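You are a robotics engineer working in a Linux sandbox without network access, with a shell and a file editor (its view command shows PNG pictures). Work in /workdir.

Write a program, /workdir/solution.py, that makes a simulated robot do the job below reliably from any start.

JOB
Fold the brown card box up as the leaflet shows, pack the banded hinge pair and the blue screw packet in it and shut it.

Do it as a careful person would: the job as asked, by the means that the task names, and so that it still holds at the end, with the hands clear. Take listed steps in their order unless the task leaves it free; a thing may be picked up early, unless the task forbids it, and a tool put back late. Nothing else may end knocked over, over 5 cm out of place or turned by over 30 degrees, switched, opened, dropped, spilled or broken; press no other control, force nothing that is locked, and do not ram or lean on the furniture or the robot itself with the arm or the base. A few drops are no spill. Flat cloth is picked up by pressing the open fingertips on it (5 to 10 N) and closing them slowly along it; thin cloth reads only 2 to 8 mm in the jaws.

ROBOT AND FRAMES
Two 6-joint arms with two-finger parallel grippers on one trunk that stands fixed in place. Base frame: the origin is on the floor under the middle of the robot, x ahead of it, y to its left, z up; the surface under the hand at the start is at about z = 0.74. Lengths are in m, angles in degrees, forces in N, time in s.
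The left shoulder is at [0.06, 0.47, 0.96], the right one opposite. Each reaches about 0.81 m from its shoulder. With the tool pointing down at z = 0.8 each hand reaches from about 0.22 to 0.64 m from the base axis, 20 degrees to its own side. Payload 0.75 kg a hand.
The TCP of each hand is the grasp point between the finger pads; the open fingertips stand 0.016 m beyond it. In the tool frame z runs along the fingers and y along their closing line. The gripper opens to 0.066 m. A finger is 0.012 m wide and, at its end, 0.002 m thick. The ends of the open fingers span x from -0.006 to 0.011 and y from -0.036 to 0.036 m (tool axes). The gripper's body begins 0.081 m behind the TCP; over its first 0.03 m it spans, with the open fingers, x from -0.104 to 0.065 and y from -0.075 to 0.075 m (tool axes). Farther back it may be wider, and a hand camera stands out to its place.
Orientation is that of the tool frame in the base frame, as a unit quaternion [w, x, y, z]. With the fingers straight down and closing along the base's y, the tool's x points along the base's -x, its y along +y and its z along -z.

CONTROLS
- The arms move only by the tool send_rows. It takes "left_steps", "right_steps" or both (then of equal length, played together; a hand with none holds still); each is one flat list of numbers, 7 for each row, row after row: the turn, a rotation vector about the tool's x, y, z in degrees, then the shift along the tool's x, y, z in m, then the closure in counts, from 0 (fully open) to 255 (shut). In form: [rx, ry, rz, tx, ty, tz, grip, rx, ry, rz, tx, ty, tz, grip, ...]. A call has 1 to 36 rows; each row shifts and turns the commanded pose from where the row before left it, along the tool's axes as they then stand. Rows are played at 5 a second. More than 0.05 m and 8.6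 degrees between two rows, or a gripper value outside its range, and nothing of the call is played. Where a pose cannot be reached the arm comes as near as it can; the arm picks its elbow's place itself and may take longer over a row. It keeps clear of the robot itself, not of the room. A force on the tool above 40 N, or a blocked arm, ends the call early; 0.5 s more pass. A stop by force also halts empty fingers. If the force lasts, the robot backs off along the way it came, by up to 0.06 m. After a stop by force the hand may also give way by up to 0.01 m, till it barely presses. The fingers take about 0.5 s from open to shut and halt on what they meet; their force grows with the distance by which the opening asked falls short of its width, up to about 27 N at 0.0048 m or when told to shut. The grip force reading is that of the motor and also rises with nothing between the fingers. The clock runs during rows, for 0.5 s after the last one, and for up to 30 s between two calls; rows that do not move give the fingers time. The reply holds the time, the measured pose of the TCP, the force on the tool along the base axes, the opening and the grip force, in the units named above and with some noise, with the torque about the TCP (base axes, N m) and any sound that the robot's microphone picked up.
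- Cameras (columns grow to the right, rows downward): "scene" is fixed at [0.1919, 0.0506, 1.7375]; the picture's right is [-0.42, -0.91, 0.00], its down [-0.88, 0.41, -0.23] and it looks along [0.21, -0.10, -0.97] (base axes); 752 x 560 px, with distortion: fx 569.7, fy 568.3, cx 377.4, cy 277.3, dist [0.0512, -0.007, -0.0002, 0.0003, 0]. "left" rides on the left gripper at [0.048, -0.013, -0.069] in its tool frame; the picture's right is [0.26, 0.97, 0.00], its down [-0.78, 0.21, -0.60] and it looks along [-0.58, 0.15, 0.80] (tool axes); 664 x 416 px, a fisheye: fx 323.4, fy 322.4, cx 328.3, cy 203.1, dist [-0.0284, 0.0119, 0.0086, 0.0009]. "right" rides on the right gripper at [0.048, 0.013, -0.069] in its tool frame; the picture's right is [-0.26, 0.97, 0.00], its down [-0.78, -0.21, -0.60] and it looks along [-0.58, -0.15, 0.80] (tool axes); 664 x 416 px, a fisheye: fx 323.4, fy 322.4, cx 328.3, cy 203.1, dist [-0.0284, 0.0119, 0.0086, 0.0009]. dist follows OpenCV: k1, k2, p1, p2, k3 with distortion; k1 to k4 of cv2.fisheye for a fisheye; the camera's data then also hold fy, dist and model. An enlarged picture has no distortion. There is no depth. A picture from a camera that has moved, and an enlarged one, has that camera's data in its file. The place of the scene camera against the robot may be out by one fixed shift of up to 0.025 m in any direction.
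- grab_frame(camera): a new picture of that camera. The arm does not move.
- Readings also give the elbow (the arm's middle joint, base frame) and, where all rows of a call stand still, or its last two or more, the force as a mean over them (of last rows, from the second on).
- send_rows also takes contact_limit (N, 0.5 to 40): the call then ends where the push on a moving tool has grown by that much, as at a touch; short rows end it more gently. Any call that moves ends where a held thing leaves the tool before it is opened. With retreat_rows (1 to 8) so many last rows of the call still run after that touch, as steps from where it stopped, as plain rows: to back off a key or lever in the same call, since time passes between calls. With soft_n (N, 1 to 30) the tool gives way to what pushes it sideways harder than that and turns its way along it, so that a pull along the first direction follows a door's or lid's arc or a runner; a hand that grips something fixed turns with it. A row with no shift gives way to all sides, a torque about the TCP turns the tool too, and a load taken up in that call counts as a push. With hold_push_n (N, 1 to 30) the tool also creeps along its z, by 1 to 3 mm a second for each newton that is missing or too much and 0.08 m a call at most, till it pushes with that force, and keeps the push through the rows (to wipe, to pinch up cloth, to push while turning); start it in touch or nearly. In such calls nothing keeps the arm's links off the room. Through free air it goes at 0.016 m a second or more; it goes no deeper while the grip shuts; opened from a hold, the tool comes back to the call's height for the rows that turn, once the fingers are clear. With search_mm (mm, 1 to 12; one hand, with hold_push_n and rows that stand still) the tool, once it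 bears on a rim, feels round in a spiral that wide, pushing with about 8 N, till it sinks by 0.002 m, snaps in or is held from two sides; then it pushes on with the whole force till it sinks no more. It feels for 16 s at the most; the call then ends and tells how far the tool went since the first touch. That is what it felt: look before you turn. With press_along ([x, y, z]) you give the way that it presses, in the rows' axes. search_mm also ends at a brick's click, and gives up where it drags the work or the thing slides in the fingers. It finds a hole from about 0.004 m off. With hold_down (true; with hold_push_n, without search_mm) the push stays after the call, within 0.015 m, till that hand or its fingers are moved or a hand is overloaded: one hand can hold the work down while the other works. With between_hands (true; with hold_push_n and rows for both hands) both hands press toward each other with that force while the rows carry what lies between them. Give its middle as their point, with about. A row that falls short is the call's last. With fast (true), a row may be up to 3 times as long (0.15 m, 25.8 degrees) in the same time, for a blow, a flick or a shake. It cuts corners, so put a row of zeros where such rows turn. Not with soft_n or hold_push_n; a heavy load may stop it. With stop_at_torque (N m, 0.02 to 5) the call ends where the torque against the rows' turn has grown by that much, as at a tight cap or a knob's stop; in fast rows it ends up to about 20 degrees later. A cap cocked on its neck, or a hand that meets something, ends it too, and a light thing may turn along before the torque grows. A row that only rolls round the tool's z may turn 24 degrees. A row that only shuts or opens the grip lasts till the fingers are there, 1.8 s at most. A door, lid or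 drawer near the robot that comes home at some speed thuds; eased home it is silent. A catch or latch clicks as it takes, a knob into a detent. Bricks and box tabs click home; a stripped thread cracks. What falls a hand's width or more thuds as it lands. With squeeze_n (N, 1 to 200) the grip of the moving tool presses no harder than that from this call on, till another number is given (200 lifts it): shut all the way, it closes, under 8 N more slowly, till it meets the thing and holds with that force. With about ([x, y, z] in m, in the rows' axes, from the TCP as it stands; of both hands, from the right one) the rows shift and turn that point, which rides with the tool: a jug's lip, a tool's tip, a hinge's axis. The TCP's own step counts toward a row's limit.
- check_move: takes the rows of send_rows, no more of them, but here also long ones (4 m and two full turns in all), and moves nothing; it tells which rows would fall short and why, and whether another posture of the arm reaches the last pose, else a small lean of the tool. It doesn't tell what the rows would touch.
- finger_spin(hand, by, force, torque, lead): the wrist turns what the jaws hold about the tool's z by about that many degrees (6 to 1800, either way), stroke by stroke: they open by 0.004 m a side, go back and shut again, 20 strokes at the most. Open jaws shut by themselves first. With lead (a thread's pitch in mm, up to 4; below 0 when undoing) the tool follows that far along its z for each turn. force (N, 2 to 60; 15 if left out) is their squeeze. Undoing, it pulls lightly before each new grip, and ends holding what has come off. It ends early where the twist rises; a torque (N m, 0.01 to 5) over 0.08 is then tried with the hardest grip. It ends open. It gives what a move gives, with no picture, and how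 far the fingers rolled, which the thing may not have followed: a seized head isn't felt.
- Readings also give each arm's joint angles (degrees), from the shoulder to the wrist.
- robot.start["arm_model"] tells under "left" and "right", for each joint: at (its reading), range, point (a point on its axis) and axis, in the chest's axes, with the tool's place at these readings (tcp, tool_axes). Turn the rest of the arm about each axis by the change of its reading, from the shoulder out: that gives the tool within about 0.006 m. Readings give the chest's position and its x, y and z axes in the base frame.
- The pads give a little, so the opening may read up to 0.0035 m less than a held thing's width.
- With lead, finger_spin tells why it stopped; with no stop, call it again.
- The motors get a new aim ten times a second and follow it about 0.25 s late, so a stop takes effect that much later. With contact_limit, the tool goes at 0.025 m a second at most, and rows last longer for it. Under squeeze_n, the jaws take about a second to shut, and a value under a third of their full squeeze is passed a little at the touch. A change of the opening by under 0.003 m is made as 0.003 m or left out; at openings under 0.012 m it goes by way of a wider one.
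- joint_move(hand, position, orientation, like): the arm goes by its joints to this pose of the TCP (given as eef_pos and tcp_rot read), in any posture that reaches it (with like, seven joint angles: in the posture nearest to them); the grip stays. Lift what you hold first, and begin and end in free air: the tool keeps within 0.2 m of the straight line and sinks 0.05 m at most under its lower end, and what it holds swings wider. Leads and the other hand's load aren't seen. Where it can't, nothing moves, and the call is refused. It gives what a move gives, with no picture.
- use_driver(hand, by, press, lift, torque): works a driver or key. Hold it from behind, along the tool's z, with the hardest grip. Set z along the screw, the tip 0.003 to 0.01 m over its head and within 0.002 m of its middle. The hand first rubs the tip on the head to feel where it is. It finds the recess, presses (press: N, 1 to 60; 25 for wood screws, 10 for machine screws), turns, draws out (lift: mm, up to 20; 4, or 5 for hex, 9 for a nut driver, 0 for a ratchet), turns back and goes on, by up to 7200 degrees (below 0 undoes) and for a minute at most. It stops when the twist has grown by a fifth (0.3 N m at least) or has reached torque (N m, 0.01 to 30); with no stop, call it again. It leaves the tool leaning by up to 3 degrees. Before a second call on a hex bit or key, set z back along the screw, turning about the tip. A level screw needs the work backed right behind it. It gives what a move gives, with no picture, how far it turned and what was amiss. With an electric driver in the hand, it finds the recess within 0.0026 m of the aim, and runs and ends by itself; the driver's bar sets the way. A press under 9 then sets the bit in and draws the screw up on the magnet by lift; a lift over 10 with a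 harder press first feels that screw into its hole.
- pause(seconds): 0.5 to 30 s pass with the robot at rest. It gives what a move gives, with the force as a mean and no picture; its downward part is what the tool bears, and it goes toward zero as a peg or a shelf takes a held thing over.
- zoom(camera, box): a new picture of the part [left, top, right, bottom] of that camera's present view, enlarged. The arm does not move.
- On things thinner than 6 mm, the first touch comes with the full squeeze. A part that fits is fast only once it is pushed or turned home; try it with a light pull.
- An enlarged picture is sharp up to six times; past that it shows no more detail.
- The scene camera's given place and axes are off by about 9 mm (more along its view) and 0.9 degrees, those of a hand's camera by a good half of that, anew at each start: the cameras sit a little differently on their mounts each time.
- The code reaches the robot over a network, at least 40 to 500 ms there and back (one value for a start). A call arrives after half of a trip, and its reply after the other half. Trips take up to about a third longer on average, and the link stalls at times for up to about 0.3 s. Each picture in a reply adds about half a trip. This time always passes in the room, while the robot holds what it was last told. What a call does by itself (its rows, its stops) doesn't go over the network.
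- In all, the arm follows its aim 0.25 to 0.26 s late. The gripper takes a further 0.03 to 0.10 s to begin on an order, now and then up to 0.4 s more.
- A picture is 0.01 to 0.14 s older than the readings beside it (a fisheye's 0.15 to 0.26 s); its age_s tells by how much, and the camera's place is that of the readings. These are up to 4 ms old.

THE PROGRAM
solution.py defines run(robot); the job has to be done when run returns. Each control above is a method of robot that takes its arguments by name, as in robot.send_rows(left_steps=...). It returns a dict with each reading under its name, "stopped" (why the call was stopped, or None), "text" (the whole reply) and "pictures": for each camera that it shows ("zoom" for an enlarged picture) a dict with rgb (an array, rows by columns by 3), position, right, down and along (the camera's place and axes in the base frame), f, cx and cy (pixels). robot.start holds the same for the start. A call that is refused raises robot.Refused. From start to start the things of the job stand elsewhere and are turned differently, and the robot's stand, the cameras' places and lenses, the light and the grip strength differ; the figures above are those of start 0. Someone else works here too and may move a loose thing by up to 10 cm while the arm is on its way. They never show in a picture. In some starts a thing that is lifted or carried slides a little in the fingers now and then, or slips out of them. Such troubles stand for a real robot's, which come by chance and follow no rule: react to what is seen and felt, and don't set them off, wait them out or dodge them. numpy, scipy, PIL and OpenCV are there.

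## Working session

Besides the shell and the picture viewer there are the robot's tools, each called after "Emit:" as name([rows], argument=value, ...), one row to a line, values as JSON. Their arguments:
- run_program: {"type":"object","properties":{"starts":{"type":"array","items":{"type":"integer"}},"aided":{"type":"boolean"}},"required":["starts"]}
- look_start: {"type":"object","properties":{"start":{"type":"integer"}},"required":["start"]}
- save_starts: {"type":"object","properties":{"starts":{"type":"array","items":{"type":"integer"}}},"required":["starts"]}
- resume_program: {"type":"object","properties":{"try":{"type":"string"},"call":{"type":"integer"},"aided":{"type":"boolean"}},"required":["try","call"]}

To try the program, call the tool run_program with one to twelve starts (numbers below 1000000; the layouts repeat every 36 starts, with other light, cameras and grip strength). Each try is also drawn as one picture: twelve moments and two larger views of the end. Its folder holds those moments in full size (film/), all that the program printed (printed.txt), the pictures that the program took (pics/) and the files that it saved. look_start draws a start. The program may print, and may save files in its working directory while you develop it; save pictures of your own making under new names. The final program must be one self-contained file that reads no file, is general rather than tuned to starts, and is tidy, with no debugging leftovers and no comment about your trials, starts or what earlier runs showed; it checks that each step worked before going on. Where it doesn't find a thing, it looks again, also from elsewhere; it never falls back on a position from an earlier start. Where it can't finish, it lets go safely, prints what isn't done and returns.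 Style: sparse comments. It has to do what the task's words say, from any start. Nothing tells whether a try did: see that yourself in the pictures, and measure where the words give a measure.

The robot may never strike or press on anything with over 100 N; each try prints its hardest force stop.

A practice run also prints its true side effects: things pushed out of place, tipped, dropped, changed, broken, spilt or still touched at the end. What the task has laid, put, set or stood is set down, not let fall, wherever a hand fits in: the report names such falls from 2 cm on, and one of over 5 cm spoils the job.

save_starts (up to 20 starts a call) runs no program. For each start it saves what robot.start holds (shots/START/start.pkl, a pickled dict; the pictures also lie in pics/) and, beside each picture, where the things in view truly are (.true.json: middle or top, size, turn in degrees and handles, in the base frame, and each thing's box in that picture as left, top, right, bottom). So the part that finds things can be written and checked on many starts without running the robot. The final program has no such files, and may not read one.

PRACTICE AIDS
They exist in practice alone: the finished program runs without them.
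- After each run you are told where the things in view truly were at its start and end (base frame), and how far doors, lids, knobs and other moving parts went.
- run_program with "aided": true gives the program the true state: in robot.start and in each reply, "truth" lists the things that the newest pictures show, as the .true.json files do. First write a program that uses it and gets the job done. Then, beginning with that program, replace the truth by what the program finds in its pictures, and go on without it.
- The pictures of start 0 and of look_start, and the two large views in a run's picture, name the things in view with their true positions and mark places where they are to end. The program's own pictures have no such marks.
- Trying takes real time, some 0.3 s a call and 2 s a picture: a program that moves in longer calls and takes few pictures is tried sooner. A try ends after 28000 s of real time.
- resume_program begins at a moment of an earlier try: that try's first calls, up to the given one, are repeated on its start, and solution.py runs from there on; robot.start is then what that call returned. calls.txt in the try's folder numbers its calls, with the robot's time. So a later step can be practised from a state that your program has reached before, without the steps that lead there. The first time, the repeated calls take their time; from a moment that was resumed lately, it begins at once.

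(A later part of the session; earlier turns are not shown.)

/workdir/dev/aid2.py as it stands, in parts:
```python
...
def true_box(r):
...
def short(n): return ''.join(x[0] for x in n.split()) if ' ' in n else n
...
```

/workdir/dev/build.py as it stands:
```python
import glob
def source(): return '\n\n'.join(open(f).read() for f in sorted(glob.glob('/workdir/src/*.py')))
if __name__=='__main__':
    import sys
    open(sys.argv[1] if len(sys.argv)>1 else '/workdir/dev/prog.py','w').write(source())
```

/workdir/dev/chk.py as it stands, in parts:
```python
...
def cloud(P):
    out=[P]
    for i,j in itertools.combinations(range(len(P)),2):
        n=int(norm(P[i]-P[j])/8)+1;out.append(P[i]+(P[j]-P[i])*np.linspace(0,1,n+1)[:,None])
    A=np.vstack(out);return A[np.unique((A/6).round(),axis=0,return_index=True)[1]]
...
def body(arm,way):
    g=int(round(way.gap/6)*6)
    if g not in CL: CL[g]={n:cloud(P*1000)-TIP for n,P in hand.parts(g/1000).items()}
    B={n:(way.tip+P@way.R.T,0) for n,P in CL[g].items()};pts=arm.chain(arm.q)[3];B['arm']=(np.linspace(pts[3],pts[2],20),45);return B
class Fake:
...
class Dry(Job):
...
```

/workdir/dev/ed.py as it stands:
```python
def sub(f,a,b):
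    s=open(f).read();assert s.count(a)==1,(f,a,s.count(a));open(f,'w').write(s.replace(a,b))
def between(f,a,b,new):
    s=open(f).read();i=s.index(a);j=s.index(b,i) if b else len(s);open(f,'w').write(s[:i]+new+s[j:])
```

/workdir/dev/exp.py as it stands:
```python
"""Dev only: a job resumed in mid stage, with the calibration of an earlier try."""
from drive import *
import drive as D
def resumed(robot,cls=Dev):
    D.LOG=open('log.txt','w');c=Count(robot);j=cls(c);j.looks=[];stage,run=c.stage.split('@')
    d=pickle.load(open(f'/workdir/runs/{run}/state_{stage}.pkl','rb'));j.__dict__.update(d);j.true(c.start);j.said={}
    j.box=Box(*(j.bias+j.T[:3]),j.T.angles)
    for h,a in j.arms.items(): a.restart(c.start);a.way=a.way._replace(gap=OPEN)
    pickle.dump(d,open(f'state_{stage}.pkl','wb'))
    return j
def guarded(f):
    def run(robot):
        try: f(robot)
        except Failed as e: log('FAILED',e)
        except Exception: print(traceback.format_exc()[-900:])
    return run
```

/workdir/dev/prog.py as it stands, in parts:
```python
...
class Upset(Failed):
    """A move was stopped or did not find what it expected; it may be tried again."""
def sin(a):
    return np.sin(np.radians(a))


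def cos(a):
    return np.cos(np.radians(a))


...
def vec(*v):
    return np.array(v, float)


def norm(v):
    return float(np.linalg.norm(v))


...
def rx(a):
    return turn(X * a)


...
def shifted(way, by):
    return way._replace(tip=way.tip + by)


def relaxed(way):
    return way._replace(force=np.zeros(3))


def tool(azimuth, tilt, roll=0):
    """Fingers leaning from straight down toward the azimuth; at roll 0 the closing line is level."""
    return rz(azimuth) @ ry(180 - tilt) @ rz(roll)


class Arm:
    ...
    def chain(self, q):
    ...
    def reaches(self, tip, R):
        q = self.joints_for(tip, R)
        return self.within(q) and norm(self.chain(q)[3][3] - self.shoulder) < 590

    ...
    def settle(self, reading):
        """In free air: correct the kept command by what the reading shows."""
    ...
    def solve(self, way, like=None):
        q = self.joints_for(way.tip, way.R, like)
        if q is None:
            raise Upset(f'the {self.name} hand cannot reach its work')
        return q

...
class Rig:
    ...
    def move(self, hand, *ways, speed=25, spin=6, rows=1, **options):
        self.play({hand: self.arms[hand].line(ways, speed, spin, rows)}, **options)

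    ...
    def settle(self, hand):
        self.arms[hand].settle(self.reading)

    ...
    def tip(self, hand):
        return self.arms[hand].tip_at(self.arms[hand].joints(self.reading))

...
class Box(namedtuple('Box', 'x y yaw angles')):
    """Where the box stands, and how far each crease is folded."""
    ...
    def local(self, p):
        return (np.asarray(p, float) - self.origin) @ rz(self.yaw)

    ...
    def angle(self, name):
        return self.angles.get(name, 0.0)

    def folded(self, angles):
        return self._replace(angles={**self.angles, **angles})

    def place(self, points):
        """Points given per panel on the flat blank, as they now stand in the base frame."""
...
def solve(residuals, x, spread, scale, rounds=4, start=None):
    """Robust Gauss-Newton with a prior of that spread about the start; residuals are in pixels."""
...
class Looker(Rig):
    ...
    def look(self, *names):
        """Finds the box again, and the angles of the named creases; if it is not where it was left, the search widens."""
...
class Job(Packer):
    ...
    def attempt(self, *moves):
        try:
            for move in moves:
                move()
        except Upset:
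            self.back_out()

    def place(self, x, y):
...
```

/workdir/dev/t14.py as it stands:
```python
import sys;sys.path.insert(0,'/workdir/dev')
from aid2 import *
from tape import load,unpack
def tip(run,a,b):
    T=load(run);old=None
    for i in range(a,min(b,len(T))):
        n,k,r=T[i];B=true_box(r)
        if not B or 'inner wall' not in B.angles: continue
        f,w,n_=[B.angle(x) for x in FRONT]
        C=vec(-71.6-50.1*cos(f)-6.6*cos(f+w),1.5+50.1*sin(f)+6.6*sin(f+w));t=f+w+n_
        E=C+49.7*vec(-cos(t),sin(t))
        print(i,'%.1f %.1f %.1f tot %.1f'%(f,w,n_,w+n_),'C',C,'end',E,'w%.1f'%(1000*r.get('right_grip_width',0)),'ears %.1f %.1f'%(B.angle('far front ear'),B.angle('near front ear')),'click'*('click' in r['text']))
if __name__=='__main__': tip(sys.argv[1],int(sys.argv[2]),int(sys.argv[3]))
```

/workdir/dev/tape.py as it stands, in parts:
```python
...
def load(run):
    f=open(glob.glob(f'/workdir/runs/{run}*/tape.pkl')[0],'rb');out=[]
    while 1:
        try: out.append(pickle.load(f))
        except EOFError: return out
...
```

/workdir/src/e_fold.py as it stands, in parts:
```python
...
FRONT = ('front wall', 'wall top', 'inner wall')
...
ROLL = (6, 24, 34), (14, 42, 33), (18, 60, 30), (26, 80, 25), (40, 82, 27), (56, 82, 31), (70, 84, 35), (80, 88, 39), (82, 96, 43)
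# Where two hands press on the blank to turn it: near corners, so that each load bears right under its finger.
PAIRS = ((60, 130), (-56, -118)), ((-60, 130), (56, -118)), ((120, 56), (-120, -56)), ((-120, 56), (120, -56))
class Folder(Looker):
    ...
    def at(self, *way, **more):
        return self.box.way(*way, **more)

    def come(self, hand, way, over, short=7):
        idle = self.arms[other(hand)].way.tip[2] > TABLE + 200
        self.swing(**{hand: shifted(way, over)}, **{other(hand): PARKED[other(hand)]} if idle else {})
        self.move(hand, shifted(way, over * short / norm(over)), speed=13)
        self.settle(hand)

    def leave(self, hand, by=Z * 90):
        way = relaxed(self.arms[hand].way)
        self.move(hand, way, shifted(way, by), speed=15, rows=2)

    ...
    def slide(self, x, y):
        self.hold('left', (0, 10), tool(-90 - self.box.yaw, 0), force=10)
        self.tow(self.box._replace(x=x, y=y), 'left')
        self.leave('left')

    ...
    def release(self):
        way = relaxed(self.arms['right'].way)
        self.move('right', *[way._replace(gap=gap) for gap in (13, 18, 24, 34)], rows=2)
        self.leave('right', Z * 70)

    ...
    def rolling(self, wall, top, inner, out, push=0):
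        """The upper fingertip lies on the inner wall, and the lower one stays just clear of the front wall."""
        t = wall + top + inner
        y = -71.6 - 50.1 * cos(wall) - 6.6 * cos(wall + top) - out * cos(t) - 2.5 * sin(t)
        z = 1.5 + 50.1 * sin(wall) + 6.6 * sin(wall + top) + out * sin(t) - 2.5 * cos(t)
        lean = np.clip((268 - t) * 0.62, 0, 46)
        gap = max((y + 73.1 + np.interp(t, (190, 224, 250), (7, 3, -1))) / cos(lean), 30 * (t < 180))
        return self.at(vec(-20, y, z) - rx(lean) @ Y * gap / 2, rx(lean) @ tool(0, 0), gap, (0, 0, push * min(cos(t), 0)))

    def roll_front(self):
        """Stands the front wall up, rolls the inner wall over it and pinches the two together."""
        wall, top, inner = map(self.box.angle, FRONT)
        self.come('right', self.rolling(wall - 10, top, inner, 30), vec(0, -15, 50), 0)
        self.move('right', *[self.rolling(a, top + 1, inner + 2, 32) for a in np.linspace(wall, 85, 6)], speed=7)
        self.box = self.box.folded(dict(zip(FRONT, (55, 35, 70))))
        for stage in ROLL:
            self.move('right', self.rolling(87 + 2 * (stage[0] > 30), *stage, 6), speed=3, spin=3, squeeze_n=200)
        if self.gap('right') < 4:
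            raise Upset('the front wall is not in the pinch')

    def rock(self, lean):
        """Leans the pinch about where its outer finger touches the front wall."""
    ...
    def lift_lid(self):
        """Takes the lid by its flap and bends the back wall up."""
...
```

View /tmp/a.png

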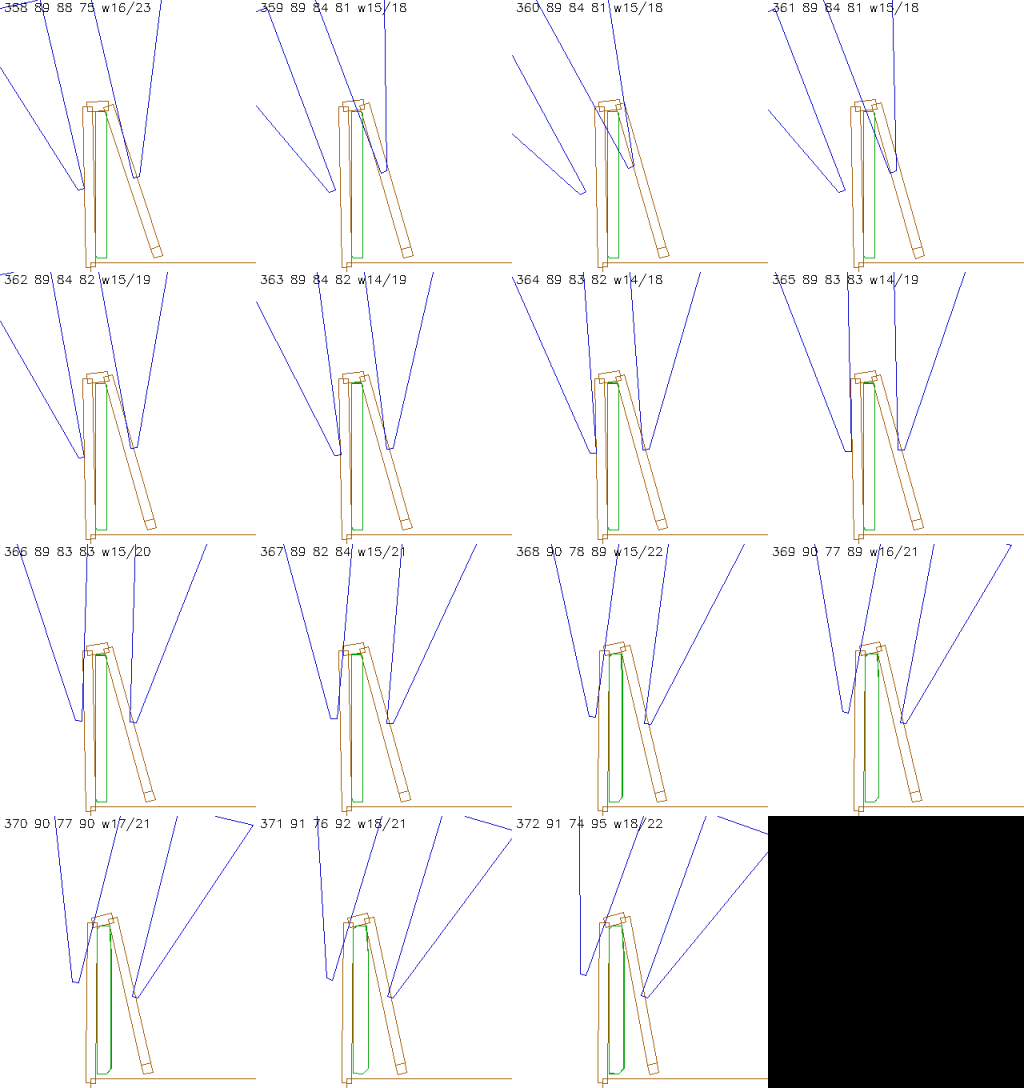

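```bash
cd /workdir; cat > dev/t15.py <<'E'
import sys,glob;sys.path.insert(0,'/workdir/dev')
from aid2 import *
from tape import load
import os
for run in sys.argv[1:]:
  for d in sorted(glob.glob(f'/workdir/runs/{run}*')):
    T=load(os.path.basename(d)+'/../'+os.path.basename(d)) if 0 else None
    import pickle
    f=open(d+'/tape.pkl','rb');T=[]
    while 1:
        try: T.append(pickle.load(f))
        except EOFError: break
    out=[]
    for i,(n,k,r) in enumerate(T):
        if n=='pause' and k['seconds']>=15:
            Bs=[true_box(T[j][2]) for j in (i-1,i,i+1,min(i+5,len(T)-1))]
            if None in Bs: continue
            s=max(('far side','near side'),key=Bs[0].angle);e=s.split()[0]+' front ear'
            out.append('%s %s ear %.0f w%.0f/%.0f Fz%.0f'%(short(s),' '.join('%.0f'%b.angle(s) for b in Bs),Bs[1].angle(e),1000*r['left_grip_width'],r['left_gripper_force'],r['left_wrist_force'][2]))
    print(os.path.basename(d),' | '.join(out[:4]))
E
python dev/t15.py 038 039 040
```

```text
038_start0 
038_start24 
038_start33 
038_start8 fs 141 145 86 86 ear -24 w22/4 Fz18 | ns 139 139 81 81 ear -10 w21/0 Fz20
039_start0 fs 143 147 89 89 ear -32 w21/1 Fz18 | ns 143 142 84 84 ear -18 w21/0 Fz22
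039_start22 fs 143 145 87 87 ear -26 w21/0 Fz22 | ns 147 147 86 86 ear -29 w21/0 Fz28
039_start24 fs 142 146 89 0 ear -30 w21/0 Fz15 | ns 143 146 86 0 ear -28 w21/1 Fz22
039_start8 
040_start0 fs 141 148 88 88 ear -28 w19/6 Fz16 | ns 143 141 83 83 ear -15 w21/2 Fz18
040_start11 fs 144 143 84 0 ear -20 w20/1 Fz22 | ns 147 149 89 0 ear -37 w21/2 Fz23
040_start12 fs 142 147 88 88 ear -28 w21/6 Fz19 | ns 142 145 86 86 ear -24 w21/4 Fz18
040_start27 
```

```bash
cd /workdir; python - <<'E'
import sys;sys.path.insert(0,'dev')
from ed import *
f='src/e_fold.py'
between(f,"ROLL = ","# Where two hands","ROLL = (6, 24, 34, 2), (14, 42, 33, 4), (26, 58, 28, 5), (28, 62, 19, 7), (28, 64, 11, 10), (45, 58, 12, 12), (62, 54, 15, 12), (78, 52, 19, 10), (90, 52, 25, 8), (88, 66, 34, 5), (80, 92, 42, 2)\n")
sub(f,"(0, 0, push * min(cos(t), 0))","(0, 0, -push)")
sub(f,"np.interp(t, (190, 224, 250), (7, 3, -1))","np.interp(t, (170, 185, 235, 255), (7, 4, 3, 0))")
sub(f,"self.rolling(87 + 2 * (stage[0] > 30), *stage, 6)","self.rolling(87 + 2 * (stage[0] > 27), *stage)")
E
python dev/build.py
cat > solution.py <<'E'
import sys;sys.path.insert(0,'/workdir/dev')
from exp import *
@guarded
def run(robot):
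    j=resumed(robot);j.heard=''
    def shut():
        w=relaxed(j.arms['right'].way)
        j.move('right',w._replace(gap=0),rows=5,squeeze_n=14)
        for lean in (0,-5,0,5,0,-5,-9):
            if 'click' in j.heard: break
            j.rock(lean)
        j.release()
    j.slide(345,100);j.box=Box(*(j.bias+j.T[:3]),j.T.angles)
    j.attempt(j.hold_floor,j.roll_front,shut,lambda:j.leave('left'))
E
```

```text
(no output)
```

Emit:
resume_program(try="040_start0", call=333, aided=true)

```text
start 0: the program ran to its end; ended at 976 s after 36 calls; force stops 0; side effects: none; picture: runs/048_start0/film.png
truly, at the start (base frame, m): brown card box middle [0.42, 0.078, 0.741], turned 34.0 degrees; banded hinge pair middle [0.337, -0.206, 0.749], turned 88.0 degrees; brown card box inside top [0.419, 0.079, 0.743], turned 34.0 degrees; blue screw packet middle [0.57, -0.271, 0.751], turned -58.0 degrees; brown card box back wall middle [0.365, 0.158, 0.741], turned to -0.0 degrees (shut 90.0, open 0.0); brown card box left back ear middle [0.273, 0.095, 0.741], turned to 0.0 degrees (shut 90.0, open 0.0); brown card box left side middle [0.327, 0.015, 0.741], turned to 0.0 degrees (shut 90.0, open 0.0); steel rod middle [0.437, -0.368, 0.809], turned -90.0 degrees; brown card box lid middle [0.314, 0.234, 0.741], turned to -0.0 degrees (shut 90.0, open 0.0); brown card box left lid wing middle [0.229, 0.179, 0.741], turned to 0.0 degrees (shut 90.0, open 0.0); brown card box front wall middle [0.474, -0.002, 0.741], turned to -0.0 degrees (shut 90.0, open 0.0); brown card box right back ear middle [0.458, 0.22, 0.741], turned to 0.0 degrees (shut 90.0, open 0.0); brown card box left front ear middle [0.382, -0.065, 0.741], turned to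 -0.0 degrees (shut 90.0, open 0.0); brown card box right side middle [0.512, 0.141, 0.741], turned to -0.0 degrees (shut 90.0, open 0.0); brass finial middle [0.374, -0.368, 0.769], turned -90.0 degrees; brown card box wall top middle [0.49, -0.025, 0.741], turned to -0.0 degrees (shut 90.0, open 0.0)
truly, at the end (base frame, m): brown card box middle [0.348, 0.098, 0.741], turned -3.0 degrees; banded hinge pair middle [0.337, -0.206, 0.749], turned 88.0 degrees; brown card box inside top [0.348, 0.1, 0.743], turned -3.0 degrees; blue screw packet middle [0.57, -0.271, 0.751], turned -58.0 degrees; brown card box inner wall middle [0.345, 0.018, 0.797], turned to 72.0 degrees (shut 90.0, open 0.0); brown card box wall top middle [0.344, -0.005, 0.785], turned to 33.9 degrees (shut 90.0, open 0.0); brown card box left front ear middle [0.285, 0.031, 0.77], turned to 86.5 degrees (shut 90.0, open 0.0); brown card box front wall middle [0.344, 0.011, 0.761], turned to 52.2 degrees (shut 90.0, open 0.0); brown card box right front ear middle [0.403, 0.027, 0.768], turned to 89.4 degrees (shut 90.0, open 0.0); brown card box left back ear middle [0.29, 0.169, 0.77], turned to 89.9 degrees (shut 90.0, open 0.0); brown card box right back ear middle [0.411, 0.163, 0.767], turned to 90.2 degrees (shut 90.0, open 0.0); brown card box left side middle [0.259, 0.102, 0.766], turned to 83.2 degrees (shut 90.0, open 0.0); brown card box right side middle [0.436, 0.094, 0.767], turned to 87.9 degrees (shut 90.0, open 0.0); brown card box back wall middle [0.353, 0.194, 0.742], turned to 0.1 degrees (shut 90.0, open 0.0); brown card box lid middle [0.357, 0.286, 0.742], turned to -0.1 degrees (shut 90.0, open 0.0); brown card box left lid wing middle [0.256, 0.293, 0.742], turned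 to 0.2 degrees (shut 90.0, open 0.0)
truly, parts that move: brown card box back wall turns from 90 (shut) to 0 (open) degrees: -0 at the start, -0 to 0.1 on the way, 0.1 at the end; brown card box left back ear turns from 90 (shut) to 0 (open) degrees: 0 at the start, 0 to 90 on the way, 89.9 at the end; brown card box left side turns from 90 (shut) to 0 (open) degrees: 0 at the start, 0 to 87.9 on the way, 83.2 at the end; brown card box lid turns from 90 (shut) to 0 (open) degrees: -0 at the start, -0.1 to -0 on the way, -0.1 at the end; brown card box left lid wing turns from 90 (shut) to 0 (open) degrees: 0 at the start, 0 to 0.2 on the way, 0.2 at the end; brown card box front wall turns from 90 (shut) to 0 (open) degrees: -0 at the start, -0 to 91 on the way, 52.2 at the end; brown card box right back ear turns from 90 (shut) to 0 (open) degrees: 0 at the start, 0 to 90.2 on the way, 90.2 at the end; brown card box left front ear turns from 90 (shut) to 0 (open) degrees: -0 at the start, -0 to 94.1 on the way, 86.5 at the end
```

```bash
cd /workdir; tail -n +13 runs/048*/log.txt; python dev/sec.py 048 349 361; python - <<'E'
import cv2
a=cv2.imread('/tmp/a.png');cv2.imwrite('/tmp/a.png',cv2.resize(a,None,fx=.8,fy=.8,interpolation=cv2.INTER_AREA))
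E
```

```text
346 roll_front/mo |r e[0,-3,-3] F[-3,-4,2] w30/0 fw90 wt4 iw18 @349,99,-2.4
347 roll_front/mo |r e[1,-2,0] F[-1,-5,5] w46/1 nfe93 wt14 iw32 ffe96 @349,99,-2.4
348 roll_front/mo |r e[1,3,4] F[0,2,7] w50/3 wt25 iw45 ffe99 @349,99,-2.4
349 roll_front/mo |r e[1,-1,-1] F[0,2,6] w40/2 fw82 nfe90 wt29 iw67 ffe94 @349,99,-2.4
352 roll_front/mo |r e[0,-3,-5] F[-2,-4,8] w29/3 ns83 wt25 iw86 @349,99,-2.4 !row 3 (right hand): SLIP !row 1 (right hand): SLIP
353 roll_front/mo |r e[-1,-4,-6] F[4,6,10] w33/6 fw86 iw97 @349,99,-2.4
354 roll_front/mo |r e[-1,-5,-5] F[3,5,6] w32/5 ns85 fw88 iw111 ffe90 @349,99,-2.4
355 roll_front/mo |r e[-3,-4,-6] F[1,2,6] w31/3 iw121 @349,99,-2.4
356 roll_front/mo |r e[-3,-3,-5] F[-1,-2,6] w31/2 iw125 @349,99,-2.4
357 roll_front/mo |r e[-2,0,0] F[-1,0,5] w28/2 fw90 @349,99,-2.5
358 roll_front/mo |r e[-2,1,5] F[-5,-8,8] w18/6 fs87 wt43 iw123 @349,99,-2.4
359 shut/mo |r e[-2,-2,3] F[-6,-12,8] w12/12 wt52 @349,99,-2.4
360 rock/mo |r e[0,-2,0] F[-4,-9,7] w9/13 ns88 wt58 @349,99,-2.4
361 rock/mo |r e[0,2,0] F[0,-2,3] w9/14 iw120 @349,99,-2.4
362 rock/mo |r e[0,0,-1] F[4,9,0] w9/13 @349,99,-2.4
363 rock/mo |r e[0,0,0] F[5,10,3] w9/14 @349,99,-2.4
364 rock/mo |r e[0,0,0] F[-2,-5,5] w9/12 wt60 @349,99,-2.4
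365 rock/mo |r e[0,3,1] F[2,4,4] w9/14 @349,99,-2.5
366 rock/mo |r e[0,2,0] F[-1,-2,1] w10/14 @348,98,-2.5
367 release/mo |r e[-2,0,-2] F[-1,-2,1] w34/1 wt53 iw115 @348,98,-2.7
368 release/mo |r e[-1,2,1] F[0,0,-1] w34/0 ns83 fw52 nfe86 wt34 iw72 @348,98,-2.5
369 <lambda>/mo |l e[-1,-2,2] F[0,0,-3] w1/0 @348,98,-2.5
```

View /tmp/a.png

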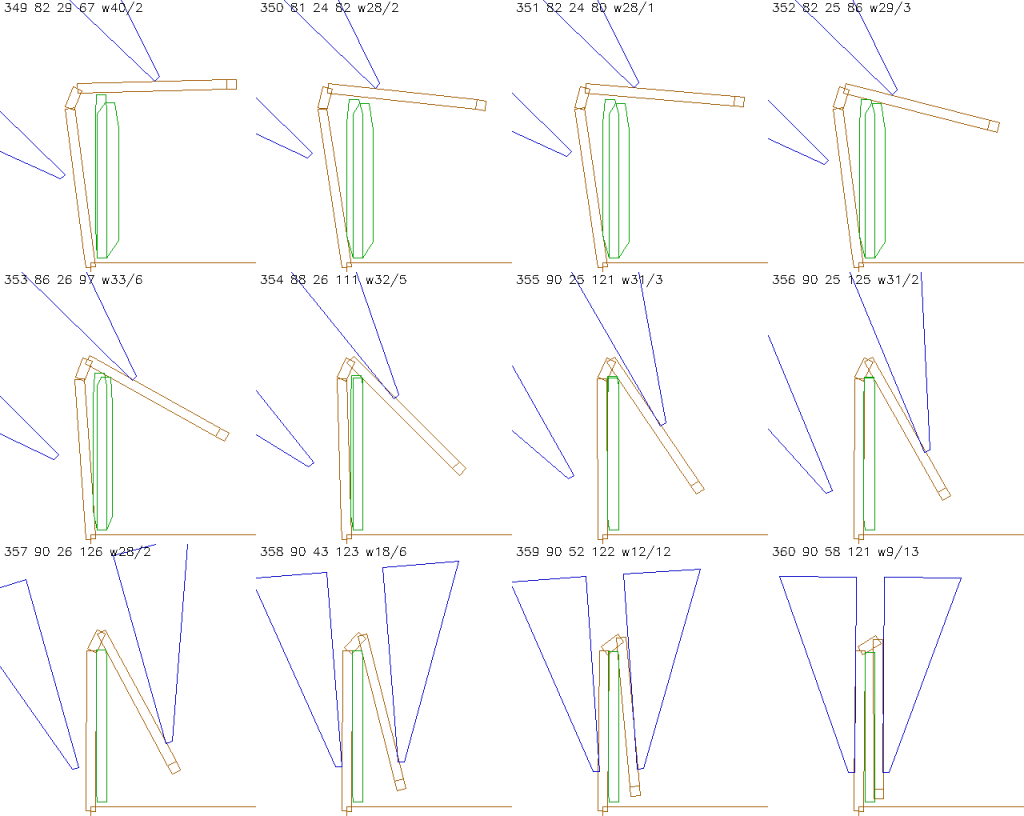

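```bash
cd /workdir; cat > dev/t16.py <<'E'
import sys;sys.path.insert(0,'/workdir/dev')
from chk import *
j=Dry(Fake());L,R=j.arms['left'],j.arms['right']
def gapto(A,B): return min((cKDTree(Q).query(P)[0].min()-r-r2,n+'/'+m) for n,(P,r) in A.items() for m,(Q,r2) in B.items())
for bx,by in((350,150),(365,140)):
  j.box=Box(bx,by,0,{n:90 for n in PANELS if 'side' in n or 'ear' in n}).folded(dict(zip(FRONT,(90,80,100))))
  pts=[]
  for n,P in j.box.place(CORNERS).items():
    if 'side' in n or 'back ear' in n or n=='floor': pts.append(cloud(P))
  BOX={'box':(np.vstack(pts),0)}
  for xr,side,lean,xl,yaw,tilt in [(-55,0,4,50,0,68),(-55,0,4,35,12,68),(-40,18,4,45,0,68),(-40,18,4,30,10,68),(-45,15,3,40,5,68),(-45,15,3,40,5,72)]:
    wr=j.at((xr,-68,24),rx(lean)@tool(0,side),9);wl=j.at((xl,-84,57),tool(-90-yaw,tilt),0)
    R.q=R.solve(wr);L.q=L.solve(wl);A,B=body(L,wl),body(R,wr)
    print((bx,by),(xr,side,lean,xl,yaw,tilt),'hands %.0f %s'%gapto(A,B),'Lbox %.0f %s'%gapto(A,BOX),'Rbox %.0f %s'%gapto(B,BOX),'reachR',R.reaches(*wr[:2]),'%.0f'%norm(R.chain(R.q)[3][3]-R.shoulder),'L',L.reaches(*wl[:2]),L.q.round(),'xmin %.0f'%min(P[P[:,2]<870,0].min(initial=999)-r for P,r in B.values()))
E
python dev/t16.py
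```

```text
(350, 150) (-55, 0, 4, 50, 0, 68) hands 8 rail/rail Lbox 10 eye/box Rbox 18 f+/box reachR True 587 L True [  31.   43.  107.  106.   56. -149.] xmin 232
(350, 150) (-55, 0, 4, 35, 12, 68) hands 11 rail/rail Lbox 3 eye/box Rbox 18 f+/box reachR True 587 L True [  30.   45.  101.   92.   62. -143.] xmin 232
(350, 150) (-40, 18, 4, 45, 0, 68) hands 16 rail/rail Lbox 15 eye/box Rbox 18 f+/box reachR True 569 L True [  31.   42.  108.  107.   56. -150.] xmin 217
(350, 150) (-40, 18, 4, 30, 10, 68) hands 17 rail/rail Lbox 10 eye/box Rbox 18 f+/box reachR True 569 L True [  30.   44.  104.   95.   61. -145.] xmin 217
(350, 150) (-45, 15, 3, 40, 5, 68) hands 19 rail/rail Lbox 10 eye/box Rbox 17 f+/box reachR True 574 L True [  31.   43.  106.  100.   58. -147.] xmin 217
(350, 150) (-45, 15, 3, 40, 5, 72) hands 22 rail/rail Lbox 11 eye/box Rbox 17 f+/box reachR True 574 L True [  30.   45.  105.  103.   62. -150.] xmin 217
(365, 140) (-55, 0, 4, 50, 0, 68) hands 8 rail/rail Lbox 11 eye/box Rbox 15 f+/box reachR True 585 L True [  31.   44.  103.  104.   55. -146.] xmin 246
(365, 140) (-55, 0, 4, 35, 12, 68) hands 11 rail/rail Lbox 4 eye/box Rbox 15 f+/box reachR True 585 L True [  30.   47.   96.   90.   62. -140.] xmin 246
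(365, 140) (-40, 18, 4, 45, 0, 68) hands 16 rail/rail Lbox 16 eye/box Rbox 16 f+/box reachR True 565 L True [  32.   44.  104.  105.   55. -146.] xmin 232
(365, 140) (-40, 18, 4, 30, 10, 68) hands 17 rail/rail Lbox 11 eye/box Rbox 16 f+/box reachR True 565 L True [  31.   46.   99.   93.   60. -142.] xmin 232
(365, 140) (-45, 15, 3, 40, 5, 68) hands 19 rail/rail Lbox 11 eye/box Rbox 15 f+/box reachR True 570 L True [  31.   45.  101.   99.   58. -144.] xmin 232
(365, 140) (-45, 15, 3, 40, 5, 72) hands 22 rail/rail Lbox 11 rail/box Rbox 15 f+/box reachR True 570 L True [  30.   47.  101.  102.   62. -147.] xmin 232
```

```bash
cd /workdir; python - <<'E'
import sys;sys.path.insert(0,'dev')
from ed import *
f='src/e_fold.py'
between(f,"ROLL = ","# Where two hands","ROLL = (6, 24, 34), (14, 42, 33), (26, 56, 30), (36, 78, 27), (40, 98, 28), (46, 112, 29), (56, 118, 30)\n")
between(f,"    def rolling(","    def lift_lid(",'''    def rolling(self, wall, top, inner, out, push=0):
        """The upper fingertip lies on the inner wall, and the lower one stays just clear of the front wall."""
        t = wall + top + inner
        y = -71.6 - 50.1 * cos(wall) - 6.6 * cos(wall + top) - out * cos(t) - 2.5 * sin(t)
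        z = 1.5 + 50.1 * sin(wall) + 6.6 * sin(wall + top) + out * sin(t) - 2.5 * cos(t)
        lean = np.clip((268 - t) * 0.62, 3, 46)
        gap = max((y + 73.1 + np.interp(t, (190, 224, 250), (7, 3, -1))) / cos(lean), 30 * (t < 180))
        return self.at(vec(-44, y, z) - rx(lean) @ Y * gap / 2, rx(lean) @ tool(0, 18), gap, (0, 0, push * min(cos(t), 0)))

    def roll_front(self):
        """Stands the front wall up, rolls the inner wall over it and pinches the two together."""
        wall, top, inner = map(self.box.angle, FRONT)
        self.come('right', self.rolling(wall - 10, top, inner, 30), vec(0, -15, 50), 0)
        self.move('right', *[self.rolling(a, top + 1, inner + 2, 32) for a in np.linspace(wall, 85, 6)], speed=7)
        self.box = self.box.folded(dict(zip(FRONT, (55, 35, 70))))
        for stage in ROLL:
            self.move('right', self.rolling(87 + 2 * (stage[0] > 30), *stage, 6), speed=3, spin=3, squeeze_n=200)
        self.move('right', self.arms['right'].way._replace(gap=0), rows=6, squeeze_n=9)
        if self.gap('right') < 4:
            raise Upset('the front wall is not in the pinch')

    def lock_front(self):
        """The flat side of the left fingers presses on the ridge until the tabs snap into their slots."""
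        way = self.at((46, -84, 60), tool(-90, 68), 0)
        self.leave('left', 40 * Z)
        self.move('left', shifted(way, vec(0, 55, 14)), shifted(way, 9 * Z), speed=12)
        self.settle('left')
        self.move('left', way, speed=3)
        for force in (8, 16, 22, 28, 33):
            self.move('left', shifted(way, -force / 10 * Z)._replace(force=-force * Z), rows=3)
            if 'click' in self.heard:
                self.box = self.box.folded(dict(zip(FRONT, (90, 82, 98))))
                break
        self.move('left', way, shifted(way, 10 * Z), shifted(way, vec(0, 55, 25)), speed=12, rows=2)
        self.leave('left', vec(0, 40, 60))
        self.release()

''')
E
python dev/build.py
cat > solution.py <<'E'
import sys;sys.path.insert(0,'/workdir/dev')
from exp import *
@guarded
def run(robot):
    j=resumed(robot);j.heard=''
    j.attempt(j.hold_floor,j.roll_front,j.lock_front)
E
```

```text
(no output)
```

Emit:
resume_program(try="040_start0", call=333, aided=true)

```text
start 0: the program ran to its end; ended at 971 s after 26 calls; force stops 0; side effects: none; picture: runs/049_start0/film.png
truly, at the start (base frame, m): brown card box middle [0.42, 0.078, 0.741], turned 34.0 degrees; banded hinge pair middle [0.337, -0.206, 0.749], turned 88.0 degrees; brown card box inside top [0.419, 0.079, 0.743], turned 34.0 degrees; blue screw packet middle [0.57, -0.271, 0.751], turned -58.0 degrees; brown card box back wall middle [0.365, 0.158, 0.741], turned to -0.0 degrees (shut 90.0, open 0.0); brown card box left back ear middle [0.273, 0.095, 0.741], turned to 0.0 degrees (shut 90.0, open 0.0); brown card box left side middle [0.327, 0.015, 0.741], turned to 0.0 degrees (shut 90.0, open 0.0); steel rod middle [0.437, -0.368, 0.809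], turned -90.0 degrees; brown card box lid middle [0.314, 0.234, 0.741], turned to -0.0 degrees (shut 90.0, open 0.0); brown card box left lid wing middle [0.229, 0.179, 0.741], turned to 0.0 degrees (shut 90.0, open 0.0); brown card box front wall middle [0.474, -0.002, 0.741], turned to -0.0 degrees (shut 90.0, open 0.0); brown card box right back ear middle [0.458, 0.22, 0.741], turned to 0.0 degrees (shut 90.0, open 0.0); brown card box left front ear middle [0.382, -0.065, 0.741], turned to -0.0 degrees (shut 90.0, open 0.0); brown card box right side middle [0.512, 0.141, 0.741], turned to -0.0 degrees (shut 90.0, open 0.0); brass finial middle [0.374, -0.368, 0.769], turned -90.0 degrees; brown card box wall top middle [0.49, -0.025, 0.741], turned to -0.0 degrees (shut 90.0, open 0.0)
truly, at the end (base frame, m): brown card box middle [0.357, 0.156, 0.742], turned -1.0 degrees; banded hinge pair middle [0.337, -0.206, 0.749], turned 88.0 degrees; brown card box inside top [0.357, 0.158, 0.743], turned -1.0 degrees; blue screw packet middle [0.57, -0.271, 0.751], turned -58.0 degrees; brown card box wall top middle [0.356, 0.087, 0.792], turned to 74.6 degrees (shut 90.0, open 0.0); brown card box left front ear middle [0.298, 0.088, 0.767], turned to 89.6 degrees (shut 90.0, open 0.0); brown card box inner wall middle [0.356, 0.091, 0.769], turned to 104.3 degrees (shut 90.0, open 0.0); brown card box front wall middle [0.356, 0.084, 0.767], turned to 89.7 degrees (shut 90.0, open 0.0); brown card box left side middle [0.269, 0.157, 0.767], turned to 88.6 degrees (shut 90.0, open 0.0); brown card box right front ear middle [0.414, 0.087, 0.767], turned to 89.6 degrees (shut 90.0, open 0.0); brown card box right side middle [0.444, 0.155, 0.767], turned to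 88.7 degrees (shut 90.0, open 0.0); brown card box right back ear middle [0.416, 0.224, 0.768], turned to 90.2 degrees (shut 90.0, open 0.0); brown card box left back ear middle [0.298, 0.225, 0.768], turned to 90.5 degrees (shut 90.0, open 0.0); brown card box back wall middle [0.358, 0.253, 0.742], turned to -0.4 degrees (shut 90.0, open 0.0); brown card box lid middle [0.359, 0.344, 0.742], turned to -0.0 degrees (shut 90.0, open 0.0); brown card box right lid wing middle [0.459, 0.346, 0.742], turned to 0.2 degrees (shut 90.0, open 0.0)
truly, parts that move: brown card box back wall turns from 90 (shut) to 0 (open) degrees: -0 at the start, -0.4 to 0.1 on the way, -0.4 at the end; brown card box left back ear turns from 90 (shut) to 0 (open) degrees: 0 at the start, 0 to 91.1 on the way, 90.5 at the end; brown card box left side turns from 90 (shut) to 0 (open) degrees: 0 at the start, 0 to 88.8 on the way, 88.6 at the end; brown card box lid turns from 90 (shut) to 0 (open) degrees: -0 at the start, -0.1 to -0 on the way, -0 at the end; brown card box left lid wing turns from 90 (shut) to 0 (open) degrees: 0 at the start, 0 to 0.2 on the way, 0.2 at the end; brown card box front wall turns from 90 (shut) to 0 (open) degrees: -0 at the start, -0 to 91.1 on the way, 89.7 at the end; brown card box right back ear turns from 90 (shut) to 0 (open) degrees: 0 at the start, 0 to 90.2 on the way, 90.2 at the end; brown card box left front ear turns from 90 (shut) to 0 (open) degrees: -0 at the start, -0 to 95.1 on the way, 89.6 at the end
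```

```bash
cd /workdir; tail -n +6 runs/049*/log.txt; python dev/t14.py 049 347 364
```

```text
339 roll_front/mo |r e[2,-1,-1] F[-2,-5,1] w30/0 fw86 @356,147,-1.4
340 roll_front/mo |r e[-1,-8,-11] F[-1,-4,3] w30/0 fw91 wt5 iw19 @356,147,-1.4
341 roll_front/mo |r e[0,-2,-2] F[0,-4,6] w46/1 nfe94 wt15 iw34 ffe100 @356,147,-1.4
342 roll_front/mo |r e[0,0,0] F[0,1,7] w54/3 wt32 iw44 ffe95 @356,147,-1.4
343 roll_front/mo |r e[0,4,6] F[-1,-1,7] w47/3 wt37 iw61 @356,147,-1.4
344 roll_front/mo |r e[1,3,3] F[-4,-12,9] w33/8 ns84 nfe92 wt30 iw97 @356,147,-1.6
345 roll_front/mo |r e[2,3,4] F[-7,-16,9] w24/23 wt36 iw109 ffe90 @356,148,-1.5
346 roll_front/mo |r e[3,4,4] F[-4,-12,8] w13/13 ns87 nfe90 wt48 iw119 @357,151,-1.6
347 roll_front/mo |r e[3,5,4] F[-2,-5,10] w14/8 fs87 @357,151,-1.3
348 lock_front/mo |l e[0,2,-3] F[3,-2,-3] w1/0 iw122 @357,155,-0.9
349 lock_front/mo |l e[1,-1,0] F[-3,2,2] w1/0 @357,155,-0.7
350 lock_front/mo |l e[1,0,0] F[1,-1,2] w1/0 @357,155,-0.7
351 lock_front/mo |l e[-1,1,-2] F[4,-4,8] w1/0 wt52 @357,155,-0.7
352 lock_front/mo |l e[0,2,-2] F[5,-4,14] w1/0 wt59 iw120 @357,155,-0.9
353 lock_front/mo |l e[-1,3,-1] F[5,-6,17] w1/0 wt64 iw115 @357,155,-0.9
354 lock_front/mo |l e[-1,3,-2] F[7,-4,23] w1/0 wt74 iw106 @357,155,-0.9
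355 lock_front/mo |l e[-1,3,-2] F[7,-6,26] w1/0 wt78 iw102 @357,155,-0.9
356 lock_front/mo |l e[0,1,-3] F[3,-3,-3] w1/0 @357,156,-0.6
357 lock_front/mo |l e[-2,1,-3] F[4,-2,-3] w1/0 @357,156,-0.6
358 release/mo |r e[2,7,-1] F[-1,-2,1] w34/0 wt75 iw104 @357,156,-0.6
359 release/mo |r e[4,9,2] F[0,-1,-2] w34/0 @357,156,-0.6
347 90.5 46.6 121.1 tot 167.7 C [-66.3  56.1] end [-56.2   7.4] w13.5 ears 90.0 90.0 
348 90.5 47.5 122.2 tot 169.7 C [-66.3  56. ] end [-57.8   7. ] w12.3 ears 89.9 89.9 
349 90.5 47.6 122.2 tot 169.8 C [-66.3  56. ] end [-57.9   7. ] w12.3 ears 89.9 89.9 
350 90.5 47.7 122.2 tot 169.9 C [-66.2  56. ] end [-58.   7.] w12.3 ears 89.9 89.9 
351 90.5 51.5 121.6 tot 173.1 C [-66.   55.7] end [-60.4   6.3] w11.0 ears 89.9 89.9 
352 90.5 59.1 119.5 tot 178.6 C [-65.5  54.9] end [-64.7   5.2] w9.5 ears 90.0 90.0 
353 90.5 64.5 115.2 tot 179.7 C [-65.2  54.4] end [-65.4   4.7] w9.3 ears 90.0 90.0 
354 90.4 74.0 106.2 tot 180.2 C [-64.9  53.4] end [-65.4   3.7] w9.7 ears 90.0 90.0 
355 90.5 78.5 101.9 tot 180.4 C [-64.7  52.9] end [-65.5   3.2] w9.7 ears 90.0 90.0 
356 89.7 78.1 102.3 tot 180.4 C [-65.4  53. ] end [-65.5   3.3] w9.7 ears 89.6 89.6 
357 89.7 78.1 102.3 tot 180.4 C [-65.4  53. ] end [-65.5   3.3] w9.7 ears 89.6 89.6 
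358 89.7 74.6 104.3 tot 178.9 C [-65.5  53.4] end [-64.3   3.7] w34.0 ears 89.6 89.6 
359 89.7 74.6 104.3 tot 178.9 C [-65.5  53.4] end [-64.3   3.7] w34.0 ears 89.6 89.6 
```

```bash
cd /workdir; python - <<'E'
import sys;sys.path.insert(0,'dev')
from ed import *
f='src/e_fold.py'
between(f,"    def lock_front(","    def lift_lid(",'''    def lock_front(self):
        """The flat side of the left fingers presses on the ridge until the tabs snap into their slots; easing the pinch helps them."""
        pinch = relaxed(self.arms['right'].way)
        self.leave('left', 40 * Z)
        self.box = self.box._replace(y=self.box.y + self.box.local(self.tip('right')[0])[1] + 69)
        way = self.at((46, -84, 60), tool(-90, 70), 0)
        self.move('left', shifted(way, vec(0, 55, 14)), shifted(way, 9 * Z), speed=12)
        self.settle('left')
        self.move('left', way, speed=3)
        for force in (30, 36, 40):
            self.move('left', shifted(way, -4 * Z)._replace(force=-force * Z), rows=9)
            self.move('right', pinch._replace(gap=15), rows=8)
            self.move('right', pinch, rows=8)
        if 'click' in self.heard:
            self.box = self.box.folded(dict(zip(FRONT, (90, 82, 98))))
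        self.move('left', way, shifted(way, 10 * Z), shifted(way, vec(0, 55, 25)), speed=12, rows=2)
        self.leave('left', vec(0, 40, 60))
        self.release()

''')
E
python dev/build.py
cat > solution.py <<'E'
import sys;sys.path.insert(0,'/workdir/dev')
from exp import *
@guarded
def run(robot):
    j=resumed(robot);j.heard=''
    j.attempt(j.hold_floor,j.roll_front,j.lock_front)
    j.look('front wall')
    pickle.dump({**{k:v for k,v in j.__dict__.items() if k not in('robot','views','I','reading','looks','heard')},'box':tuple(j.box)},open(f'state_crease_lid.pkl','wb'))
E
```

```text
(no output)
```

Emit:
resume_program(try="040_start0", call=333, aided=true)

```text
start 0: the program ran to its end; ended at 1001 s after 37 calls; force stops 0; side effects: none; picture: runs/050_start0/film.png
truly, at the start (base frame, m): brown card box middle [0.42, 0.078, 0.741], turned 34.0 degrees; banded hinge pair middle [0.337, -0.206, 0.749], turned 88.0 degrees; brown card box inside top [0.419, 0.079, 0.743], turned 34.0 degrees; blue screw packet middle [0.57, -0.271, 0.751], turned -58.0 degrees; brown card box back wall middle [0.365, 0.158, 0.741], turned to -0.0 degrees (shut 90.0, open 0.0); brown card box left back ear middle [0.273, 0.095, 0.741], turned to 0.0 degrees (shut 90.0, open 0.0); brown card box left side middle [0.327, 0.015, 0.741], turned to 0.0 degrees (shut 90.0, open 0.0); steel rod middle [0.437, -0.368, 0.809], turned -90.0 degrees; brown card box lid middle [0.314, 0.234, 0.741], turned to -0.0 degrees (shut 90.0, open 0.0); brown card box left lid wing middle [0.229, 0.179, 0.741], turned to 0.0 degrees (shut 90.0, open 0.0); brown card box front wall middle [0.474, -0.002, 0.741], turned to -0.0 degrees (shut 90.0, open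 0.0); brown card box right back ear middle [0.458, 0.22, 0.741], turned to 0.0 degrees (shut 90.0, open 0.0); brown card box left front ear middle [0.382, -0.065, 0.741], turned to -0.0 degrees (shut 90.0, open 0.0); brown card box right side middle [0.512, 0.141, 0.741], turned to -0.0 degrees (shut 90.0, open 0.0); brass finial middle [0.374, -0.368, 0.769], turned -90.0 degrees; brown card box wall top middle [0.49, -0.025, 0.741], turned to -0.0 degrees (shut 90.0, open 0.0)
truly, at the end (base frame, m): brown card box middle [0.353, 0.15, 0.742], turned 0.0 degrees; banded hinge pair middle [0.337, -0.206, 0.749], turned 88.0 degrees; brown card box inside top [0.353, 0.151, 0.743], turned 0.0 degrees; blue screw packet middle [0.57, -0.271, 0.751], turned -58.0 degrees; brown card box wall top middle [0.353, 0.081, 0.792], turned to 79.9 degrees (shut 90.0, open 0.0); brown card box lid flap middle [0.352, 0.425, 0.741], turned to 0.1 degrees (shut 90.0, open 0.0); brown card box front wall middle [0.353, 0.078, 0.767], turned to 89.5 degrees (shut 90.0, open 0.0); brown card box inner wall middle [0.353, 0.085, 0.768], turned to 99.2 degrees (shut 90.0, open 0.0); brown card box left front ear middle [0.296, 0.081, 0.767], turned to 89.6 degrees (shut 90.0, open 0.0); brown card box lid middle [0.353, 0.338, 0.742], turned to -0.1 degrees (shut 90.0, open 0.0); brown card box left lid wing middle [0.252, 0.341, 0.742], turned to 0.2 degrees (shut 90.0, open 0.0); brown card box right lid wing middle [0.453, 0.341, 0.742], turned to 0.2 degrees (shut 90.0, open 0.0); brown card box left side middle [0.266, 0.149, 0.767], turned to 88.9 degrees (shut 90.0, open 0.0); steel rod middle [0.437, -0.368, 0.809], turned -90.0 degrees; brown card box right side middle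 [0.44, 0.15, 0.767], turned to 88.9 degrees (shut 90.0, open 0.0); brass finial middle [0.374, -0.368, 0.769], turned -90.0 degrees
truly, parts that move: brown card box back wall turns from 90 (shut) to 0 (open) degrees: -0 at the start, -0.2 to 0.1 on the way, -0.2 at the end; brown card box left back ear turns from 90 (shut) to 0 (open) degrees: 0 at the start, 0 to 90 on the way, 90 at the end; brown card box left side turns from 90 (shut) to 0 (open) degrees: 0 at the start, 0 to 88.9 on the way, 88.9 at the end; brown card box lid turns from 90 (shut) to 0 (open) degrees: -0 at the start, -0.1 to -0 on the way, -0.1 at the end; brown card box left lid wing turns from 90 (shut) to 0 (open) degrees: 0 at the start, 0 to 0.2 on the way, 0.2 at the end; brown card box front wall turns from 90 (shut) to 0 (open) degrees: -0 at the start, -0 to 91.1 on the way, 89.5 at the end; brown card box right back ear turns from 90 (shut) to 0 (open) degrees: 0 at the start, 0 to 90.2 on the way, 90.1 at the end; brown card box left front ear turns from 90 (shut) to 0 (open) degrees: -0 at the start, -0 to 94.8 on the way, 89.6 at the end
```

```bash
cd /workdir; tail -n +14 runs/050*/log.txt; python dev/t14.py 050 351 364
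```

```text
350 roll_front/mo |r e[-1,1,3] F[-4,-10,7] w12/8 fw90 @356,147,-1.4
351 lock_front/mo |l e[-1,0,-1] F[3,-3,-4] w1/0 @356,148,-1.4
352 lock_front/mo |l e[0,-1,1] F[-2,1,1] w1/0 wt53 @357,150,-1.4
353 lock_front/mo |l e[0,0,0] F[-4,2,2] w1/0 @357,150,-1.4
354 lock_front/mo |l e[1,1,1] F[8,-8,24] w1/0 wt74 iw106 @357,150,-1.3
355 lock_front/mo |r e[-1,-1,-4] F[0,5,1] w16/1 wt79 iw100 @356,150,-1.3 !heard: click, click
356 lock_front/mo |r e[-2,1,-4] F[2,2,0] w9/16 @355,150,-1.1
357 lock_front/mo |l e[0,2,0] F[8,-8,32] w1/0 @355,150,-0.7
358 lock_front/mo |r e[-2,-1,-4] F[-2,-2,1] w15/0 @355,150,-0.7
359 lock_front/mo |r e[-3,0,-4] F[1,6,5] w9/15 @354,149,-0.2
360 lock_front/mo |l e[0,2,0] F[7,-7,34] w1/0 @354,150,0.0
361 lock_front/mo |r e[-3,-1,-5] F[0,1,1] w15/0 @353,150,0.0
362 lock_front/mo |r e[-3,0,-5] F[-1,0,1] w9/9 wt81 @353,150,0.2
363 lock_front/mo |l e[-2,-1,-1] F[3,-1,-4] w1/0 @353,150,0.2
364 lock_front/mo |l e[-1,-2,-2] F[3,-2,-4] w1/0 @353,150,0.2
365 release/mo |r e[-3,-1,-5] F[0,-1,0] w34/0 @353,150,0.2
366 release/mo |r e[-1,2,1] F[-1,-1,-3] w34/0 @353,150,0.2
367 look/st |l e[-2,-1,0] F[2,1,0] w66/0 |r e[-1,2,-1] F[3,3,0] w66/0 @353,150,0.2
LOOK 370 t1000 [-0.4 -0.5 -0.5] fw90+2  agree 0.69
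351 90.5 49.0 121.9 tot 170.9 C [-66.1  55.9] end [-58.7   6.7] w12.0 ears 89.9 89.9 
352 90.5 52.9 121.4 tot 174.3 C [-65.9  55.5] end [-61.4   6. ] w10.4 ears 89.9 89.9 
353 90.5 54.3 121.0 tot 175.3 C [-65.8  55.4] end [-62.1   5.8] w10.3 ears 89.9 89.9 
354 90.5 73.8 106.4 tot 180.2 C [-64.8  53.4] end [-65.4   3.7] w9.3 ears 90.0 90.0 
355 90.6 79.3 99.8 tot 179.1 C [-64.6  52.8] end [-64.3   3.1] w15.6 ears 90.1 90.1 click
356 90.5 79.8 100.6 tot 180.4 C [-64.7  52.7] end [-65.4   3. ] w8.9 ears 90.0 90.0 
357 90.5 79.8 100.6 tot 180.4 C [-64.7  52.7] end [-65.4   3. ] w8.9 ears 90.0 90.0 
358 90.6 79.9 99.2 tot 179.1 C [-64.6  52.7] end [-64.3   3. ] w15.2 ears 90.1 90.1 
359 90.5 80.6 99.8 tot 180.4 C [-64.6  52.6] end [-65.4   2.9] w9.1 ears 90.0 90.0 
360 90.5 80.6 99.8 tot 180.4 C [-64.6  52.6] end [-65.4   2.9] w9.1 ears 90.0 90.0 
361 90.6 80.6 98.4 tot 179.0 C [-64.6  52.6] end [-64.2   2.9] w15.0 ears 90.1 90.1 
362 90.5 81.4 99.0 tot 180.4 C [-64.6  52.5] end [-65.4   2.8] w9.3 ears 90.0 90.0 
363 89.6 81.4 99.0 tot 180.4 C [-65.4  52.6] end [-65.4   2.9] w9.1 ears 89.6 89.6 
```

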